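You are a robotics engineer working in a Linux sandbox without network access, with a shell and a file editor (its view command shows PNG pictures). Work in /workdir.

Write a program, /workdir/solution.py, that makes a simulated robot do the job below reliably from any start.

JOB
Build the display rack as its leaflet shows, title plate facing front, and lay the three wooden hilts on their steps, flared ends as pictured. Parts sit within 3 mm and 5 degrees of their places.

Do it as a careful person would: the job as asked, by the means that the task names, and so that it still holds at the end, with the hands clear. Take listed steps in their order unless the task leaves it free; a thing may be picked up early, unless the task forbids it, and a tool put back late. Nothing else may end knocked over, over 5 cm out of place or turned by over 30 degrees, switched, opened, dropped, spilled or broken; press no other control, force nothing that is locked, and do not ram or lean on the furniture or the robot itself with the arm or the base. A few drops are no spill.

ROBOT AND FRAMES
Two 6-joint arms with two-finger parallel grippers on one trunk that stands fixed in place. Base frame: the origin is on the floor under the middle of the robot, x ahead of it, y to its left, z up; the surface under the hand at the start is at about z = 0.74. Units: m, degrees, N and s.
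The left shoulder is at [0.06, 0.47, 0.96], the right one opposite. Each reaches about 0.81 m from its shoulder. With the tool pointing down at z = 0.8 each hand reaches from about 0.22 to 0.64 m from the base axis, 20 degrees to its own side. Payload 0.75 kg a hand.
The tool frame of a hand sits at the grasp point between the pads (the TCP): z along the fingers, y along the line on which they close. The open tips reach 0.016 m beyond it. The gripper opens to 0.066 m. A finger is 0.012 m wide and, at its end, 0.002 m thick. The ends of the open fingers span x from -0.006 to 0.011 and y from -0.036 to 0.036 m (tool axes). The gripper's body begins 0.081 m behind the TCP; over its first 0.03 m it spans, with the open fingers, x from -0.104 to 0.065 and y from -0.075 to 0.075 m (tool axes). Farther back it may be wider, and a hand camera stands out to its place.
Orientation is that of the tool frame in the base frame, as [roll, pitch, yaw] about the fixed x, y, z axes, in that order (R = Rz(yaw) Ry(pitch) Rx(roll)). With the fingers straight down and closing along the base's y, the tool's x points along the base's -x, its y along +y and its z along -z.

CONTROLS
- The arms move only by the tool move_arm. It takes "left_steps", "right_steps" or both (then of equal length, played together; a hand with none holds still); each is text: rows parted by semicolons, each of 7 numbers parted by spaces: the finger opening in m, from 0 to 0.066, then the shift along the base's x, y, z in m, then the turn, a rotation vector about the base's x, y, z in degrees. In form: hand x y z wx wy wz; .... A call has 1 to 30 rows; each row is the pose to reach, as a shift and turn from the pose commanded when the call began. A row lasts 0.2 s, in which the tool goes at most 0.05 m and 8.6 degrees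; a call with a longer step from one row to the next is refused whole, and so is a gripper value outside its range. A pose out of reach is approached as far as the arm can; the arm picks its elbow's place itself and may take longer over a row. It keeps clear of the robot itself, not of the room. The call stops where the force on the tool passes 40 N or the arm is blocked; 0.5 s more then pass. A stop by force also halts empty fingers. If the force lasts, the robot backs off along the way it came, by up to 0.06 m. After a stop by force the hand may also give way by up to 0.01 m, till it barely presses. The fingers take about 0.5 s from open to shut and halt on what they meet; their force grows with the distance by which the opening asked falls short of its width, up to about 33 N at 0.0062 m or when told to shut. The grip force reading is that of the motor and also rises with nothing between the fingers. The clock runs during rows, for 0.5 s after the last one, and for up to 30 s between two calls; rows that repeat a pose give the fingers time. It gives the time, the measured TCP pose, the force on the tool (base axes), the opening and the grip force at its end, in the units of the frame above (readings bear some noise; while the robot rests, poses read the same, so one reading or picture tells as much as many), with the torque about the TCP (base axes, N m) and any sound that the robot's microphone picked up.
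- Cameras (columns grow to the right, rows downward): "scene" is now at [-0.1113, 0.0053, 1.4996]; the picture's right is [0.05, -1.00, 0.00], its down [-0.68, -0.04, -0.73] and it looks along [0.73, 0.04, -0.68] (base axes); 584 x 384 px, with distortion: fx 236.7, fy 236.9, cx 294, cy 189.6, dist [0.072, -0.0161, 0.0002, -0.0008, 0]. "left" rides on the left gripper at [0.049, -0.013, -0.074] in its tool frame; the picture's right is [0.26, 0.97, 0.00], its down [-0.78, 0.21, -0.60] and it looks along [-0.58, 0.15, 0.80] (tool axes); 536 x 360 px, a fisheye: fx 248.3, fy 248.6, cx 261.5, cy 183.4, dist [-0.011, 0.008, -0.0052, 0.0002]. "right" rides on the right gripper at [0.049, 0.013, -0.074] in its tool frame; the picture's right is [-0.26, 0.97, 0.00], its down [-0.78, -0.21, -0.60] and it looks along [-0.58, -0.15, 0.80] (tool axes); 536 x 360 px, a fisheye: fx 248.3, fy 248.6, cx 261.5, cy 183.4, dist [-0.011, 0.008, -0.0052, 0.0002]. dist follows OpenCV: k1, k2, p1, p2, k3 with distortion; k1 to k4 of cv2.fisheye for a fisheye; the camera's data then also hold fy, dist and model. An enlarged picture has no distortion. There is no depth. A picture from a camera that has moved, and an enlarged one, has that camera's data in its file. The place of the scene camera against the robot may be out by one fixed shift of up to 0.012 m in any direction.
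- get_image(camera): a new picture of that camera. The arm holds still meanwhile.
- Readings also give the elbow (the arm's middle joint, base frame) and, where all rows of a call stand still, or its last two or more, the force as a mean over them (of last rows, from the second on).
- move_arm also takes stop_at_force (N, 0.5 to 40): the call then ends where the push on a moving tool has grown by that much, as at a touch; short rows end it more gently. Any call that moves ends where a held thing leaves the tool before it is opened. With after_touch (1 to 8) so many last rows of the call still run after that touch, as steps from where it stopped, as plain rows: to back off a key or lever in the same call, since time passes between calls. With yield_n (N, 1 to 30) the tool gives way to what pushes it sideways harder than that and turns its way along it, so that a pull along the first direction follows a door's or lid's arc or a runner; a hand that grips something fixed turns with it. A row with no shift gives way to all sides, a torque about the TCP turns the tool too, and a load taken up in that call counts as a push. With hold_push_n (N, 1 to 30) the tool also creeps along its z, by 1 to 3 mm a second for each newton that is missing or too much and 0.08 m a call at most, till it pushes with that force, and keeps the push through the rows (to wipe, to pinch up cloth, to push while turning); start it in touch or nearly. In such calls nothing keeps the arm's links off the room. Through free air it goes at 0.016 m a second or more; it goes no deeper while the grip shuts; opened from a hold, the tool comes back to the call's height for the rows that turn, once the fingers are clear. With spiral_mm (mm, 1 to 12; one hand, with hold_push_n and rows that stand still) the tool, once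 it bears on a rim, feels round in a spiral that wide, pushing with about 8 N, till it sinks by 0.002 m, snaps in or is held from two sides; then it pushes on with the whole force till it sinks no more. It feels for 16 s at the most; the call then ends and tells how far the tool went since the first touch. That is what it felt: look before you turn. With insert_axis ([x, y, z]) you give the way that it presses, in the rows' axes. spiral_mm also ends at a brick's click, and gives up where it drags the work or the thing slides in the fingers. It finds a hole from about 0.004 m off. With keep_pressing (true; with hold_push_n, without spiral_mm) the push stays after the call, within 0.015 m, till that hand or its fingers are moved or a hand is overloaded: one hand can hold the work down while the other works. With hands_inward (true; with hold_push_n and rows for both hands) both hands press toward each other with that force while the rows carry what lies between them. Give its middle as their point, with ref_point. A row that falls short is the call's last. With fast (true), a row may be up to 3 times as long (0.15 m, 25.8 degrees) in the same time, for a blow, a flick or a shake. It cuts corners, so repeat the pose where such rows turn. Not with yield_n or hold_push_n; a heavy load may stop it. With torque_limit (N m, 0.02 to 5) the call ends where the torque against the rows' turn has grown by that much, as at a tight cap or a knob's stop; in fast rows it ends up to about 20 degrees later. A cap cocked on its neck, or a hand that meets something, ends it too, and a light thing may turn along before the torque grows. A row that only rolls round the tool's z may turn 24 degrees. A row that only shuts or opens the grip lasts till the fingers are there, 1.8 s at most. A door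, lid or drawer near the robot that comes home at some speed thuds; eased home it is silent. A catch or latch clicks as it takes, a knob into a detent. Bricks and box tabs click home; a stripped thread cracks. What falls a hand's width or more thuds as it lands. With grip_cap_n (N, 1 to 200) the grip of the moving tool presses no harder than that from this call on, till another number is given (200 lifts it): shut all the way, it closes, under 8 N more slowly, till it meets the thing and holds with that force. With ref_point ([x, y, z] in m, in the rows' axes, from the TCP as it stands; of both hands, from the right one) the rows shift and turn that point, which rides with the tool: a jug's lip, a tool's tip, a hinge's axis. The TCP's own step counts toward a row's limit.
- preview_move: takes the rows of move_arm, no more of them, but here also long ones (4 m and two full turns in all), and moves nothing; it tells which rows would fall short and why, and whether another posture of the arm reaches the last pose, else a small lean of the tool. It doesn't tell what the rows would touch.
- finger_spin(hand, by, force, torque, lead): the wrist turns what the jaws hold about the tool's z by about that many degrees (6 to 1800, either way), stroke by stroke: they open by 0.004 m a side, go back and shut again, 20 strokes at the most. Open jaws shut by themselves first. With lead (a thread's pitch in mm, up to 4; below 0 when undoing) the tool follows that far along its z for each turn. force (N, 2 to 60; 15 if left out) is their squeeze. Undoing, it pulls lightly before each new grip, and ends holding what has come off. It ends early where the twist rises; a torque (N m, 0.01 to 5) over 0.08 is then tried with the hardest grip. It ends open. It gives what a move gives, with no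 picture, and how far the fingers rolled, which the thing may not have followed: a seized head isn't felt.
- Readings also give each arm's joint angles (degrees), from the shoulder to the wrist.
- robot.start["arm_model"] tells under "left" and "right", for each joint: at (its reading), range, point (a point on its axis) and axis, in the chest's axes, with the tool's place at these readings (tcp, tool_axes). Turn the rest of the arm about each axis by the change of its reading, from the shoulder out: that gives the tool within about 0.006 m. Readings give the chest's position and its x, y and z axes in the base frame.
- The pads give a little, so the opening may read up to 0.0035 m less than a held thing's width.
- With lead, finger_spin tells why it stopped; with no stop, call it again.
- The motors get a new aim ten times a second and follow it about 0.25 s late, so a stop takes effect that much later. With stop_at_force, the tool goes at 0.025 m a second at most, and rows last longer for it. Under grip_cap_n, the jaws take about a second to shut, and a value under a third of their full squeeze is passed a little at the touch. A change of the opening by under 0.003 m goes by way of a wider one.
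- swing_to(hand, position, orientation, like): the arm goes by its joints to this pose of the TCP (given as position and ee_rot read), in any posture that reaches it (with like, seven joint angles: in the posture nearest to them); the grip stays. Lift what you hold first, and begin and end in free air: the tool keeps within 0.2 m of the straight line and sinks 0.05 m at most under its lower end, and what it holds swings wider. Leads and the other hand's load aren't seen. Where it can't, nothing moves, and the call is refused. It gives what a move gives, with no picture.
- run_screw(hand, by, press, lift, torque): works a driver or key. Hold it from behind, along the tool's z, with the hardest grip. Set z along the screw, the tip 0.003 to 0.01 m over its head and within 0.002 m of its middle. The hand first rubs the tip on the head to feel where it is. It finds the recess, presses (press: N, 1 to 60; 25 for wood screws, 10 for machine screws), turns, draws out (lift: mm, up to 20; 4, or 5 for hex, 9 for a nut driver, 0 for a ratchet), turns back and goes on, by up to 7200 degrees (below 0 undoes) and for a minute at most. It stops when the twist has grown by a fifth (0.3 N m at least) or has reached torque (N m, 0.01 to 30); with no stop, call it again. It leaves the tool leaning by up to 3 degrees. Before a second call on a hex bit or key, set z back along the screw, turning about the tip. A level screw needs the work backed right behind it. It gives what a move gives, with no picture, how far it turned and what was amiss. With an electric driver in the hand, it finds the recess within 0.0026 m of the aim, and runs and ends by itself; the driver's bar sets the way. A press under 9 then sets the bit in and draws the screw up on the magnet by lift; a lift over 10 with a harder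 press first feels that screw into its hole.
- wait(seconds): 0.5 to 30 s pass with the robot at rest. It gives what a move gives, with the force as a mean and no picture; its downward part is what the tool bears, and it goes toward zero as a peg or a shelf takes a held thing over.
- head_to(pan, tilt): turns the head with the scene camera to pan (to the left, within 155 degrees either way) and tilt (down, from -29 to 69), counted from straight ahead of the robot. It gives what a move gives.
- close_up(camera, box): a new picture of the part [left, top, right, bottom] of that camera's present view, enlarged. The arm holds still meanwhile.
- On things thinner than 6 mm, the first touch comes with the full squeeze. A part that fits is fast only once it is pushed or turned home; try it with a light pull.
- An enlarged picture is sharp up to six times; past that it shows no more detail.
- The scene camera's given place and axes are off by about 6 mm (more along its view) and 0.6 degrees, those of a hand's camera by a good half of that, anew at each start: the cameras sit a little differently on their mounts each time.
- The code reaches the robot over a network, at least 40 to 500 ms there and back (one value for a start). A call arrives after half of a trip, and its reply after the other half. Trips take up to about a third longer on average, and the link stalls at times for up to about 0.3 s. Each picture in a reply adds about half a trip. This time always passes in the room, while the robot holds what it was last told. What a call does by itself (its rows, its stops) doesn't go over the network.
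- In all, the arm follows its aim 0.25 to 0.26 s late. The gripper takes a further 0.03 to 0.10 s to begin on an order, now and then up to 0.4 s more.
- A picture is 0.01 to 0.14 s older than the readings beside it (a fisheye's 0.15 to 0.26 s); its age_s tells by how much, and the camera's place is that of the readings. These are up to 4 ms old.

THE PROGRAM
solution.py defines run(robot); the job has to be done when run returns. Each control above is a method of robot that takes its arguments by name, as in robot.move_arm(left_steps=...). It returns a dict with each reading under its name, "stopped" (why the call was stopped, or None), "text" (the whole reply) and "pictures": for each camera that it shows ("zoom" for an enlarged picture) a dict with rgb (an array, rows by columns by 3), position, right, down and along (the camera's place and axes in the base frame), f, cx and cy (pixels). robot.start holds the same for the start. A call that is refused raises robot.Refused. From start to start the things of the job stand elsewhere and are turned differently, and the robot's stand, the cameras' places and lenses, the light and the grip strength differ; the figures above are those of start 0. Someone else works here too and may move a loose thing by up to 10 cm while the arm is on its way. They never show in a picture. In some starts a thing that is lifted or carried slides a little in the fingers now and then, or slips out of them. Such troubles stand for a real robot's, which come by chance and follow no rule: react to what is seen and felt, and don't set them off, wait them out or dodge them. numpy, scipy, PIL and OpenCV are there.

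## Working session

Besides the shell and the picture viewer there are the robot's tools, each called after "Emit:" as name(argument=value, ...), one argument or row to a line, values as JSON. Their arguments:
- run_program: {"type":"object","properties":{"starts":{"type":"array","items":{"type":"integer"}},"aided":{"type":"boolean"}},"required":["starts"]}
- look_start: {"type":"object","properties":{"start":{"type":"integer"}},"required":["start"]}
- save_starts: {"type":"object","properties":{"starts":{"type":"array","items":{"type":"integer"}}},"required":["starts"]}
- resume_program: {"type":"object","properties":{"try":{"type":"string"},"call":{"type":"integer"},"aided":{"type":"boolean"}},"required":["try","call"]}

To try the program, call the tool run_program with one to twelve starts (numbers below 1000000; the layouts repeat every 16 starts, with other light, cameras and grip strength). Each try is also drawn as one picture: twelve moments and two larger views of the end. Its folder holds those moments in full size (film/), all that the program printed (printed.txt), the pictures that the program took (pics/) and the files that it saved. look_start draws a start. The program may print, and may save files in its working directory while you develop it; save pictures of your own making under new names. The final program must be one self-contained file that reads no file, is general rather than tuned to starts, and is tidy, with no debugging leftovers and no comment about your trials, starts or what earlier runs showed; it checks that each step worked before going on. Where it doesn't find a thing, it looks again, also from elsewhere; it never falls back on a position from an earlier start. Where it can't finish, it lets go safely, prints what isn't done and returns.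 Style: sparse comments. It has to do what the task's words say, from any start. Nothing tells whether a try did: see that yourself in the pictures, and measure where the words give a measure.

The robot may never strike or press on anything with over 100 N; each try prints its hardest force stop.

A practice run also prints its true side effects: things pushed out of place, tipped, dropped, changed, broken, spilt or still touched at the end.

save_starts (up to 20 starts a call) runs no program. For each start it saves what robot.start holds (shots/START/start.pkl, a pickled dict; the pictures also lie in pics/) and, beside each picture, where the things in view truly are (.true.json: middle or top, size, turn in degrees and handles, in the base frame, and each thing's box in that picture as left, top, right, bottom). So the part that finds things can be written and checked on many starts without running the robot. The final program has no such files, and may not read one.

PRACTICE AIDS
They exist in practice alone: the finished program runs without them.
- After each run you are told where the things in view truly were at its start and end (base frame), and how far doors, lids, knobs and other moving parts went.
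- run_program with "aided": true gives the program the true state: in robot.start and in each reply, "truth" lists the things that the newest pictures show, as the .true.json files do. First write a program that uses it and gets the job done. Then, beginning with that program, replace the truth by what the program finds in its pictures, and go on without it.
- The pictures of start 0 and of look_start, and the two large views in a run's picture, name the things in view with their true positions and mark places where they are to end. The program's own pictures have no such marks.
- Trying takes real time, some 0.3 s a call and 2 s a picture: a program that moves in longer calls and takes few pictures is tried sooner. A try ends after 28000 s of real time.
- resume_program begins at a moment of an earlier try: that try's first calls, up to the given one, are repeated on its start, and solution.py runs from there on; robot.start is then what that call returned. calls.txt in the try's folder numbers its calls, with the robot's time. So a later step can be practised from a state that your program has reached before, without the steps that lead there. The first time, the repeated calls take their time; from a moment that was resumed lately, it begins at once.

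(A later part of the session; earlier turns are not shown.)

```bash
cd /workdir && ls && wc -l src/*.py exp/*.py && cat src/a_geom.py src/b_vision.py
```

```text
build.py
bun.py
bundle.py
calib.pkl
cams.pkl
dev.py
errfit.py
errmodel.py
exp
explib.py
fitgeo.py
geo.json
mont.py
pics
plot.py
py
rect0.py
runs
shots
solution.py
src
start0
tmp
  291 src/a_geom.py
  291 src/b_vision.py
   78 src/c_kin.py
  126 src/d_parts.py
  248 src/e_arm.py
   74 src/f_kinds.py
  211 src/g_find.py
   92 exp/common.py
   48 exp/e1.py
   19 exp/e2.py
   46 exp/e3.py
   21 exp/e4.py
   15 exp/e5.py
 1560 total
import copy
import itertools

import cv2
import numpy as np
from scipy.spatial import ConvexHull
from scipy.spatial.transform import Rotation

MM = 0.001
EX, EY, EZ = np.eye(3)


# ---------------------------------------------------------------- poses

def unit(v):
    v = np.asarray(v, float)
    return v / np.maximum(np.linalg.norm(v, axis=-1, keepdims=True), 1e-12)


def rotv(v):
    return cv2.Rodrigues(np.asarray(v, float))[0]


def rot(axis, degrees):
    return rotv(unit(axis) * np.radians(degrees))


def logr(R):
    return Rotation.from_matrix(R).as_rotvec()


def angle(R):
    return np.degrees(np.arccos(np.clip((np.trace(R[:3, :3]) - 1) / 2, -1, 1)))


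def between(a, b):
    return np.degrees(np.arccos(np.clip(unit(a) @ unit(b), -1, 1)))


def align(a, b):
    c = np.cross(a, b)
    return rot(c, between(a, b)) if np.linalg.norm(c) > 1e-9 else np.eye(3)


def pose(p=(0, 0, 0), R=None):
    T = np.eye(4)
    T[:3, 3] = p
    if R is not None:
        T[:3, :3] = R
    return T


def at(x, y, z, yaw=0):
    return pose(np.array([x, y, z]) * MM, rot(EZ, yaw))


def inv(T):
    return pose(-T[:3, :3].T @ T[:3, 3], T[:3, :3].T)


def apply(T, P):
    return np.asarray(P) @ T[:3, :3].T + T[:3, 3]


def shifted(T, d):
    return pose(T[:3, 3] + d, T[:3, :3])


def nudge(T, d):
    return T @ pose(d[:3], rotv(d[3:]))


def offset(A, B):
    D = inv(A) @ B
    return np.r_[D[:3, 3], logr(D[:3, :3])]


def gap(A, B):
    return np.linalg.norm(A[:3, 3] - B[:3, 3]), angle(A[:3, :3].T @ B[:3, :3])


def blend(A, B, s):
    return pose(A[:3, 3] + s * (B[:3, 3] - A[:3, 3]), rotv(s * logr(B[:3, :3] @ A[:3, :3].T)) @ A[:3, :3])


def spread(mm, degrees):
    return np.r_[np.broadcast_to(mm, 3) * MM, np.radians(np.broadcast_to(degrees, 3))]


# ---------------------------------------------------------------- shapes

class Convex:
    def __init__(self, points):
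        hull = ConvexHull(points)
        self.points = np.asarray(points)[hull.vertices]
        planes = np.unique(np.round(hull.equations, 6), axis=0)
        self.n, self.d = planes[:, :3], planes[:, 3]
        self.centre = (self.points.min(0) + self.points.max(0)) / 2
        self.radius = np.linalg.norm(self.points - self.centre, axis=1).max()
        pitch = max(2.5 * MM, self.radius / 14)
        ends = [hull.points[np.intersect1d(hull.simplices[i], hull.simplices[j])]
                for i, near in enumerate(hull.neighbors) for j in near
                if i < j and hull.equations[i, :3] @ hull.equations[j, :3] < 0.999]
        skin = np.vstack([np.linspace(a, b, 2 + int(np.linalg.norm(a - b) / pitch)) for a, b in ends])
        self.skin = np.unique(np.round(skin, 5), axis=0)

    def moved(self, T):
        other = copy.copy(self)
        other.n = self.n @ T[:3, :3].T
        other.d = self.d - other.n @ T[:3, 3]
        other.centre, other.skin = apply(T, self.centre), apply(T, self.skin)
        return other

    def distance(self, P):
        return (P @ self.n.T + self.d).max(-1)

    def blocks(self, eye, P, grow):
        ray = P - eye
        s = np.clip(ray @ (self.centre - eye) / (ray * ray).sum(1), 0, 1)
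        near = np.linalg.norm(eye + s[:, None] * ray - self.centre, axis=1) < self.radius + 2 * abs(grow)
        if near.any():
            rate = ray[near] @ self.n.T
            rate[np.abs(rate) < 1e-12] = 1e-12
            t = (grow - self.d - self.n @ eye) / rate
            enter = np.where(rate < 0, t, 0).max(1)
            leave = np.where(rate > 0, t, 1).min(1)
            near[near] = np.maximum(enter, 0) < np.minimum(leave, 1)
        return near


class Shape:
    """Edges to look for and convex solids that hide them. Built in mm, kept in m."""

    def __init__(self, tone=0):
        self.tone = tone
        self.rows, self.cones, self.solids, self.groups = [], [], [], 0
        self._table = None

    def edge(self, a, b, n1, n2, bevel=0.0, weight=1.0, sign=0, outline=False, same=False):
        self.groups += not same
        self.rows.append(np.r_[np.multiply(a, MM), np.multiply(b, MM), n1, n2, bevel * MM, weight, sign,
                               outline, self.groups])
        return self

    @property
    def table(self):
        if self._table is None:
            self._table = np.array(self.rows).reshape(-1, 17)
        return self._table

    @property
    def points(self):
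        return np.vstack([s.points for s in self.solids])

    def solid(self, points):
        self.solids.append(Convex(np.asarray(points, float) * MM))
        return self

    def block(self, x, y, z):
        return self.solid(list(itertools.product(x, y, z)))

    def box(self, x, y, z, bevel=0.0, foot=0.0, weight=1.0):
        ends = (x, y, z)
        for k in range(3):
            i, j = (k + 1) % 3, (k + 2) % 3
            for a, b in itertools.product((0, 1), (0, 1)):
                p = np.zeros((2, 3))
                p[:, k], p[:, i], p[:, j] = ends[k], ends[i][a], ends[j][b]
                w = foot if p[:, 2].max() == z[0] else 1
                if w:
                    self.edge(*p, np.eye(3)[i] * (2 * a - 1), np.eye(3)[j] * (2 * b - 1), bevel, w * weight)
        return self.block(x, y, z)

    def slab(self, outline, half, bevel=0.0, skip=()):
        """An anticlockwise outline in x, z drawn out along y."""
        p = np.array(outline, float)
        side = unit(np.roll(p, -1, 0) - p)
        normal = np.c_[side[:, 1], np.zeros(len(p)), -side[:, 0]]
        for i in range(len(p)):
            j = (i + 1) % len(p)
            if i not in skip:
                for s in (-1, 1):
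                    self.edge([p[i, 0], s * half, p[i, 1]], [p[j, 0], s * half, p[j, 1]], normal[i], s * EY, bevel)
            convex = side[i, 0] * side[j, 1] - side[i, 1] * side[j, 0] > 0
            if convex or not (i in skip or j in skip):
                self.edge([p[j, 0], -half, p[j, 1]], [p[j, 0], half, p[j, 1]], normal[i], normal[j],
                          bevel * convex, 1 if convex else 0.5)
        return self

    def rim(self, corners, normal, weight=1.0, sign=0, curved=False):
        """The mouth of a hole; sign 1 says that the hole is the darker side."""
        c = np.array(corners, float)
        for i, (a, b) in enumerate(zip(c, np.roll(c, -1, 0))):
            inward = unit(np.cross(normal, b - a))
            inward *= np.sign(inward @ (c.mean(0) - a))
            self.edge(a, b, normal, inward, -1, weight, sign, same=curved and i % 4 > 0)
        return self

    def slot(self, x, y, z, length, width, sign=1):
        return self.rim([[x + i * length / 2, y + j * width / 2, z]
                         for i, j in ((-1, -1), (1, -1), (1, 1), (-1, 1))], EZ, sign=sign)

    def bore(self, x, y, z, radius, up=1):
        a = np.arange(16) * np.pi / 8
        r = radius * 1.013
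        return self.rim(np.c_[x + r * np.cos(a), y + r * np.sin(a), np.full(16, z)], up * EZ, sign=1, curved=True)

    def turned(self, profile, x=0.0, y=0.0, creases=(), body=None, outline=True):
        """A profile of (z, radius) points turned about an axis along z."""
        p = np.array(profile, float)
        side = unit(np.diff(p, axis=0))
        normal = np.c_[-side[:, 1], side[:, 0]]
        a = np.arange(25) * np.pi / 12
        ring = np.c_[np.cos(a), np.sin(a), np.zeros(25)]
        centre = np.array([x, y, 0.0])
        for i in range(len(p) - 1) if outline else ():
            if abs(side[i, 0]) > 0.3:
                self.groups += 2
                self.cones.append((centre * MM, p[i] * MM, p[i + 1] * MM, normal[i], self.groups))
            if i and side[i - 1, 0] * side[i, 1] - side[i - 1, 1] * side[i, 0] < -0.3 or i in creases:
                c = centre + p[i, 0] * EZ + ring * p[i, 1] * 1.006
                for k in range(24):
                    out = unit(ring[k] + ring[k + 1])
                    self.edge(c[k], c[k + 1], *(n[0] * EZ + n[1] * out for n in normal[i - 1:i + 1]),
                              outline=i not in creases, same=k % 6 > 0)
        for piece in body or [profile]:
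            self.solid([centre + z * EZ + r * e for z, r in piece for e in ring[:24:2]])
        return self

    def edges(self, eye):
        """Rows of a, b, outward, weight, sign, group of the edges that face the eye."""
        e = self.table
        a, b, n1, n2 = e[:, 0:3], e[:, 3:6], e[:, 6:9], e[:, 9:12]
        bevel, weight, sign, outline, group = e[:, 12:].T
        sight = unit(eye - (a + b) / 2)
        f1, f2 = (n1 * sight).sum(1), (n2 * sight).sum(1)
        hole = bevel < 0
        contour = ~hole & (np.minimum(f1, f2) < 0.04)
        keep = np.where(hole, f1 > 0.12, (np.maximum(f1, f2) > 0.05) & (contour | (outline == 0)))
        mid = unit(n1 + n2)
        across = unit(np.cross(b - a, sight))
        across *= np.sign((across * mid).sum(1))[:, None]
        out = np.where(contour[:, None], across, mid)
        move = np.maximum(bevel, 0)[:, None] * (out - mid / np.maximum((mid * n1).sum(1), 0.3)[:, None])
        out = np.where(hole[:, None], -n2, out)
        sign = np.where(contour, self.tone, sign)
        weight = weight * np.where(contour | hole, 1, 0.6)
        rows = [np.c_[a + move, b + move, out, weight, sign, group][keep]]
        for centre, p, q, n, group in self.cones:
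            v = eye - centre
            c = (n[1] * p[1] + n[0] * (p[0] - v[2])) / (n[1] * np.hypot(v[0], v[1]) + 1e-12)
            for k in (0, 1) if abs(c) < 0.97 else ():
                phi = np.arctan2(v[1], v[0]) + (2 * k - 1) * np.arccos(c)
                d = np.array([np.cos(phi), np.sin(phi), 0])
                rows.append(np.r_[centre + p[0] * EZ + p[1] * d, centre + q[0] * EZ + q[1] * d,
                                  n[0] * EZ + n[1] * d, 1, self.tone, group - k][None])
        return np.vstack(rows)


class Obstacles:
    def __init__(self, solids):
        self.solids = solids
        self.n = np.vstack([s.n for s in solids])
        self.d = np.concatenate([s.d for s in solids])
        self.first = np.cumsum([0] + [len(s.d) for s in solids[:-1]])

    def clearance(self, placed, enough=30 * MM, floor=-1.0):
        """The least distance to shapes at poses, or about so; gives up below the floor."""
        for T, shape in placed:
            for solid in shape.solids:
                rough = np.maximum.reduceat(self.n @ apply(T, solid.centre) + self.d, self.first) - solid.radius
                near = np.flatnonzero(rough < enough)
                mine = solid.moved(T) if len(near) else None
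                for i in near[np.argsort(rough[near])]:
                    other = self.solids[i]
                    if mine.distance(other.centre) - other.radius < enough:
                        enough = min(enough, other.distance(mine.skin).min(), mine.distance(other.skin).min())
                        if enough < floor:
                            return enough
        return enough


def solids_of(placed):
    return [solid.moved(T) for T, shape in placed for solid in shape.solids]


def carried(sigma, X):
    """The covariance of a pose at X in a frame whose own pose has that spread."""
    A = np.kron(np.eye(2), X[:3, :3].T)
    A[:3, 3:] = X[:3, :3].T @ np.cross(np.eye(3), X[:3, 3]).T
    return A @ np.diag(np.square(sigma)) @ A.T


# ---------------------------------------------------------------- model-based vision

class Frame:
    """A pose under a parent frame, with a prior for fitting and an optional shape."""

    def __init__(self, T=None, parent=None, shape=None, name="", grow=-0.4 * MM):
        self.T = np.eye(4) if T is None else T
        self.parent, self.shape, self.name, self.grow = parent, shape, name, grow
        self.mean, self.root, self.cov = self.T, np.eye(6) * 1e3, np.eye(6) * 1e-6

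    @property
    def world(self):
        return self.T if self.parent is None else self.parent.world @ self.T

    def under(self, other):
        return self is other or (self.parent is not None and self.parent.under(other))

    def attach(self, parent):
        self.T = self.world if parent is None else inv(parent.world) @ self.world
        self.parent = parent

    def expect(self, sigma, T=None):
        if T is not None:
            self.T = T
        self.mean = self.T
        self.cov = np.diag(np.square(sigma)) if np.ndim(sigma) == 1 else sigma
        self.root = np.linalg.cholesky(np.linalg.inv(self.cov)).T
        return self


class View:
    def __init__(self, picture, frame):
        self.frame = frame
        self.f = np.array([picture["f"], picture.get("fy", picture["f"])], float)
        self.c = np.array([picture["cx"], picture["cy"]], float)
        self.model = picture.get("model", "pinhole")
        self.k = np.array(picture.get("dist", np.zeros(5)), float)
        self.rgb = np.asarray(picture["rgb"])
        self.size = np.array(self.rgb.shape[1::-1])
        self.image = cv2.GaussianBlur(self.rgb.astype(np.float32), (0, 0), 0.7)
        self.blurred = {0: self.image}
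        self.bystanders = []

    def smooth(self, sigma):
        if sigma not in self.blurred:
            self.blurred[sigma] = cv2.GaussianBlur(self.image, (0, 0), sigma)
        return self.blurred[sigma]

    def pixels(self, P):
        k = self.k
        if self.model == "fisheye":
            r = np.maximum(np.hypot(P[..., 0], P[..., 1]), 1e-12)
            t = np.minimum(np.arctan2(r, P[..., 2]), 1.7)
            s = t * t
            return P[..., :2] * (t * (1 + s * (k[0] + s * (k[1] + s * (k[2] + s * k[3])))) / r)[..., None] * self.f + self.c
        p = P[..., :2] / np.maximum(P[..., 2:], 1e-4)
        if self.model != "pinhole":
            x, y = p[..., 0], p[..., 1]
            s = np.minimum(x * x + y * y, 3)
            p = p * (1 + s * (k[0] + s * k[1]))[..., None] + np.stack(
                [2 * k[2] * x * y + k[3] * (s + 2 * x * x), k[2] * (s + 2 * y * y) + 2 * k[3] * x * y], -1)
        return p * self.f + self.c

    def project(self, P):
        return self.pixels(apply(inv(self.frame.world), P))

    def rays(self, uv):
        """World directions of pixels."""
        p = ((np.asarray(uv, float).reshape(-1, 2) - self.c) / self.f)
        if self.model == "fisheye":
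            r = np.maximum(np.linalg.norm(p, axis=1), 1e-9)
            t = r.copy()
            for _ in range(5):
                t = r / (1 + t * t * np.polyval(self.k[3::-1], t * t))
            d = np.c_[p * (np.sin(t) / r)[:, None], np.cos(t)]
        else:
            q = cv2.undistortPoints(p[:, None], np.eye(3), self.k)[:, 0]
            d = unit(np.c_[q, np.ones(len(q))])
        return d @ self.frame.world[:3, :3].T

    def on_plane(self, uv, z):
        eye, d = self.frame.world[:3, 3], self.rays(uv)
        return eye + d * ((z - eye[2]) / np.minimum(d[:, 2], -1e-3))[:, None]

    def inside(self, uv, margin=4):
        ok = ((uv > margin) & (uv < self.size - 1 - margin)).all(-1)
        if self.model == "fisheye":
            ok &= np.linalg.norm((uv - self.c) / self.f, axis=-1) < 1.0
        return ok

    def derivative(self, P):
        return np.stack([self.pixels(P + e * 1e-5) - self.pixels(P - e * 1e-5) for e in np.eye(3)], -1) / 2e-5


def hidden(eye, P, things):
    out = np.zeros(len(P), bool)
    for thing in things:
        back = inv(thing.world)
        e, Q = apply(back, eye), apply(back, P)
        for solid in thing.shape.solids:
            out |= solid.blocks(e, Q, thing.grow)
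    return out


def lookup(image, uv):
    flat = np.clip(uv, -5, 5000).astype(np.float32).reshape(-1, 2)
    pad = -len(flat) % 1024
    flat = np.vstack([flat, np.zeros((pad, 2), np.float32)]).reshape(-1, 1024, 2)
    values = cv2.remap(image, flat, None, cv2.INTER_LINEAR, borderMode=cv2.BORDER_REPLICATE)
    return values.reshape((-1,) + image.shape[2:])[:uv.size // 2].reshape(uv.shape[:-1] + image.shape[2:])


class Marks:
    """Points along the visible edges of one thing in one view."""

    def __init__(self, view, thing, blockers, spacing=5.0):
        self.view, self.thing = view, thing
        eye = view.frame.world[:3, 3]
        e = thing.shape.edges(apply(inv(thing.world), eye))
        T = inv(view.frame.world) @ thing.world
        a, b = apply(T, e[:, 0:3]), apply(T, e[:, 3:6])
        length = np.arccos(np.clip((unit(a) * unit(b)).sum(1), -1, 1)) * view.f[0]
        count = np.clip(np.round(length / spacing), length > 1.2, 80).astype(int)
        i = np.repeat(np.arange(len(e)), count)
        s = (np.arange(len(i)) - np.repeat(np.cumsum(count) - count, count) + 0.5) / count[i]
        ra, rb = np.linalg.norm(a, axis=1)[i], np.linalg.norm(b, axis=1)[i]
        s = s * ra / (s * ra + (1 - s) * rb)
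        P = e[i, 0:3] + s[:, None] * (e[i, 3:6] - e[i, 0:3])
        Q = apply(T, P)
        ok = view.inside(view.pixels(Q)) & (Q[:, 2] > 0.01)
        if ok.any():
            ok[ok] = ~hidden(eye, apply(thing.world, P[ok]), blockers + view.bystanders)
        self.index, self.share, self.P, e, Q = i[ok], s[ok], P[ok], e[i[ok]], Q[ok]
        D = view.derivative(Q) @ T[:3, :3]
        along = unit(np.einsum("nij,nj->ni", D, e[:, 3:6] - e[:, 0:3]))
        normal = np.c_[-along[:, 1], along[:, 0]]
        self.normal = normal * np.where(np.einsum("ni,nij,nj->n", normal, D, e[:, 6:9]) < 0, -1, 1)[:, None]
        self.uv = view.pixels(Q)
        self.weight, self.sign, self.group = e[:, 9], e[:, 10], e[:, 11].astype(int)
        self.scale = view.f[0] / np.linalg.norm(Q, axis=1)

    def __len__(self):
        return len(self.P)

    def linear(self, free):
        """How far each point has gone along its normal, and the derivative by the free frames."""
        camera = self.view.frame.world
        X = apply(self.thing.world, self.P)
        Q = apply(inv(camera), X)
        g = np.einsum("ni,nij->nj", self.normal, self.view.derivative(Q)) @ camera[:3, :3].T
        J = np.zeros((len(X), 6 * len(free)))
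        for k, frame in enumerate(free):
            s = int(self.thing.under(frame)) - int(self.view.frame.under(frame))
            if s:
                W = frame.world
                h = g @ W[:3, :3]
                J[:, 6 * k:6 * k + 6] = s * np.c_[h, np.cross(apply(inv(W), X), h)]
        return ((self.view.pixels(Q) - self.uv) * self.normal).sum(1), J

    def contrast(self, reach, blur=0):
        """Edge strength along each normal at whole pixels, and its gain for the brightness there."""
        s = np.arange(-reach - 1, reach + 2)
        along = np.c_[self.normal[:, 1], -self.normal[:, 0]]
        uv = self.uv[:, None] + s[None, :, None] * self.normal[:, None]
        image = self.view.smooth(blur)
        lines = [lookup(image, uv + t * along[:, None]) for t in (-1.5, 0, 1.5)]
        mean = sum(lines) / 3
        step = (mean[:, 2:] - mean[:, :-2]) / 2
        strength = np.sqrt((step ** 2).mean(-1))
        skew = np.sqrt((((lines[2] - lines[0])[:, 1:-1] / 3) ** 2).mean(-1))
        strength = strength * (strength ** 2 / (strength ** 2 + 3 * skew ** 2 + 1e-6))
        wrong = self.sign[:, None] * step.sum(-1) < 0
        gain = 8 / np.sqrt(mean[:, 1:-1].mean(-1) + 12)
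        return np.where(wrong, 0.25, 1) * strength * self.view.inside(uv[:, 1:-1], 1), gain

    def find_edges(self, reach):
        c, gain = self.contrast(reach)
        left, mid, right = c[:, :-2], c[:, 1:-1], c[:, 2:]
        level = mid * gain[:, 1:-1]
        peak = np.where((mid > left) & (mid >= right) & (level > 0.9), level, 0)
        place = np.arange(1 - reach, reach) + 0.5 * (left - right) / np.minimum(left - 2 * mid + right, -1e-6)
        best = np.argsort(-peak, 1)[:, :4]
        self.found, self.strength = np.take_along_axis(place, best, 1), np.take_along_axis(peak, best, 1)

    def match(self, moved, tolerance):
        """Residual and weight of the likeliest edge for each point."""
        r = self.found - moved[:, None]
        tolerance = tolerance + 0.08 * MM * self.scale[:, None]
        trust = self.strength ** 2 / (self.strength ** 2 + 9)
        fit = np.maximum(1 - (r / (2.2 * tolerance)) ** 2, 0) ** 2
        best = np.argmax(fit * trust * self.strength ** 0.3, 1)[:, None]
        self.residual, self.support = (np.take_along_axis(v, best, 1)[:, 0] for v in (r, fit * trust))
        crowd = np.bincount(self.group, self.support)[self.group]
        variance = 0.5 ** 2 + crowd * (0.15 ** 2 + (0.1 * MM * self.scale) ** 2)
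        return self.residual, self.support * self.weight / variance


class Fit:
    """Moves the free frames until the edges of the things lie on the edges in the views."""

    def __init__(self, views, things, blockers, free):
        self.views, self.things, self.blockers, self.free = views, things, blockers, free
        self.marks = []

    def mark(self, spacing):
        marks = (Marks(v, t, self.blockers, spacing) for v in self.views for t in self.things
                 if any(t.under(f) != v.frame.under(f) for f in self.free))
        self.marks = [m for m in marks if len(m)]
        return bool(self.marks)

    def prior(self):
        n = len(self.free)
        H, g = np.zeros((6 * n, 6 * n)), np.zeros(6 * n)
        for k, frame in enumerate(self.free):
            part = slice(6 * k, 6 * k + 6)
            H[part, part] = frame.root.T @ frame.root
            g[part] = H[part, part] @ offset(frame.T, frame.mean)
        return H, g

    def step(self, d):
        for k, frame in enumerate(self.free):
            frame.T = nudge(frame.T, d[6 * k:6 * k + 6])

    def search(self, rounds=3, count=1500):
        """Random search within the priors, on edge strength that sharpens from round to round."""
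        rng = np.random.default_rng(0)
        H, g = self.prior()
        root = np.linalg.cholesky(np.linalg.inv(H))
        for stage in range(rounds):
            if not self.mark(9.0):
                return self
            J = np.vstack([m.linear(self.free)[1] for m in self.marks])
            wander = np.percentile(np.linalg.norm(J @ root, axis=1), 80)
            reach = int(np.clip(3 * wander, 6, 90))
            profile = np.vstack([np.multiply(*m.contrast(reach, 1.0 if wander < 8 else 2.0)) for m in self.marks])
            weight = np.concatenate([m.weight / np.sqrt(len(m) + 20) for m in self.marks])
            if len(J) > 500:
                some = rng.choice(len(J), 500, replace=False)
                J, profile, weight = J[some], profile[some], weight[some]
            profile = (profile / (profile + 3)).astype(np.float32)
            weight = weight / weight.sum()
            H, g = self.prior()
            centre = np.linalg.solve(H, g)
            seeds, width = np.zeros((1, len(H))), 1.0
            for _ in range(5):
                blur = max(0.8, 0.22 * wander * width)
                soft = cv2.GaussianBlur(profile, (2 * int(3 * blur) + 1, 1), blur)
                soft = np.pad(soft - soft.mean(1, keepdims=True), ((0, 0), (1, 1)))
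                d = seeds[rng.integers(len(seeds), size=count)] + width * rng.standard_normal((count, len(H))) @ root.T
                d[:len(seeds)] = seeds
                column = np.clip(np.rint(d @ J.T).astype(int) + reach + 1, 0, 2 * reach + 2)
                score = soft[np.arange(len(J)), column] @ weight
                score -= 0.002 * np.einsum("ni,ij,nj->n", d - centre, H, d - centre) / len(self.free)
                seeds, width = d[np.argsort(-score)[:20]], width * 0.55
            self.step(seeds[0])
            root = root * 0.4
        return self

    def refine(self, tolerances=(3.0, 1.5, 0.9)):
        H = self.prior()[0]
        for tolerance in tolerances:
            if not self.mark(5.0):
                break
            for m in self.marks:
                m.find_edges(int(3 * tolerance + 4))
            for _ in range(4):
                H, g = self.prior()
                for m in self.marks:
                    moved, J = m.linear(self.free)
                    r, w = m.match(moved, tolerance)
                    H += J.T @ (J * w[:, None])
                    g += J.T @ (r * w)
                self.step(np.linalg.solve(H, g))
        self.cov = np.linalg.inv(H)
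        for k, frame in enumerate(self.free):
            frame.cov = self.cov[6 * k:6 * k + 6, 6 * k:6 * k + 6]
        return self

    def quality(self, *things, view=None):
        """The share of the edge points that found their edge, and their number."""
        marks = [m for m in self.marks if (not things or m.thing in things) and view in (None, m.view)]
        total = sum(m.weight.sum() for m in marks)
        return sum((m.support * m.weight).sum() for m in marks) / (total + 1e-9), sum(map(len, marks))


def camera_pose(picture):
    R = np.array([picture[k] for k in ("right", "down", "along")], float).T
    u, _, v = np.linalg.svd(R)
    return pose(picture["position"], u @ v)
```

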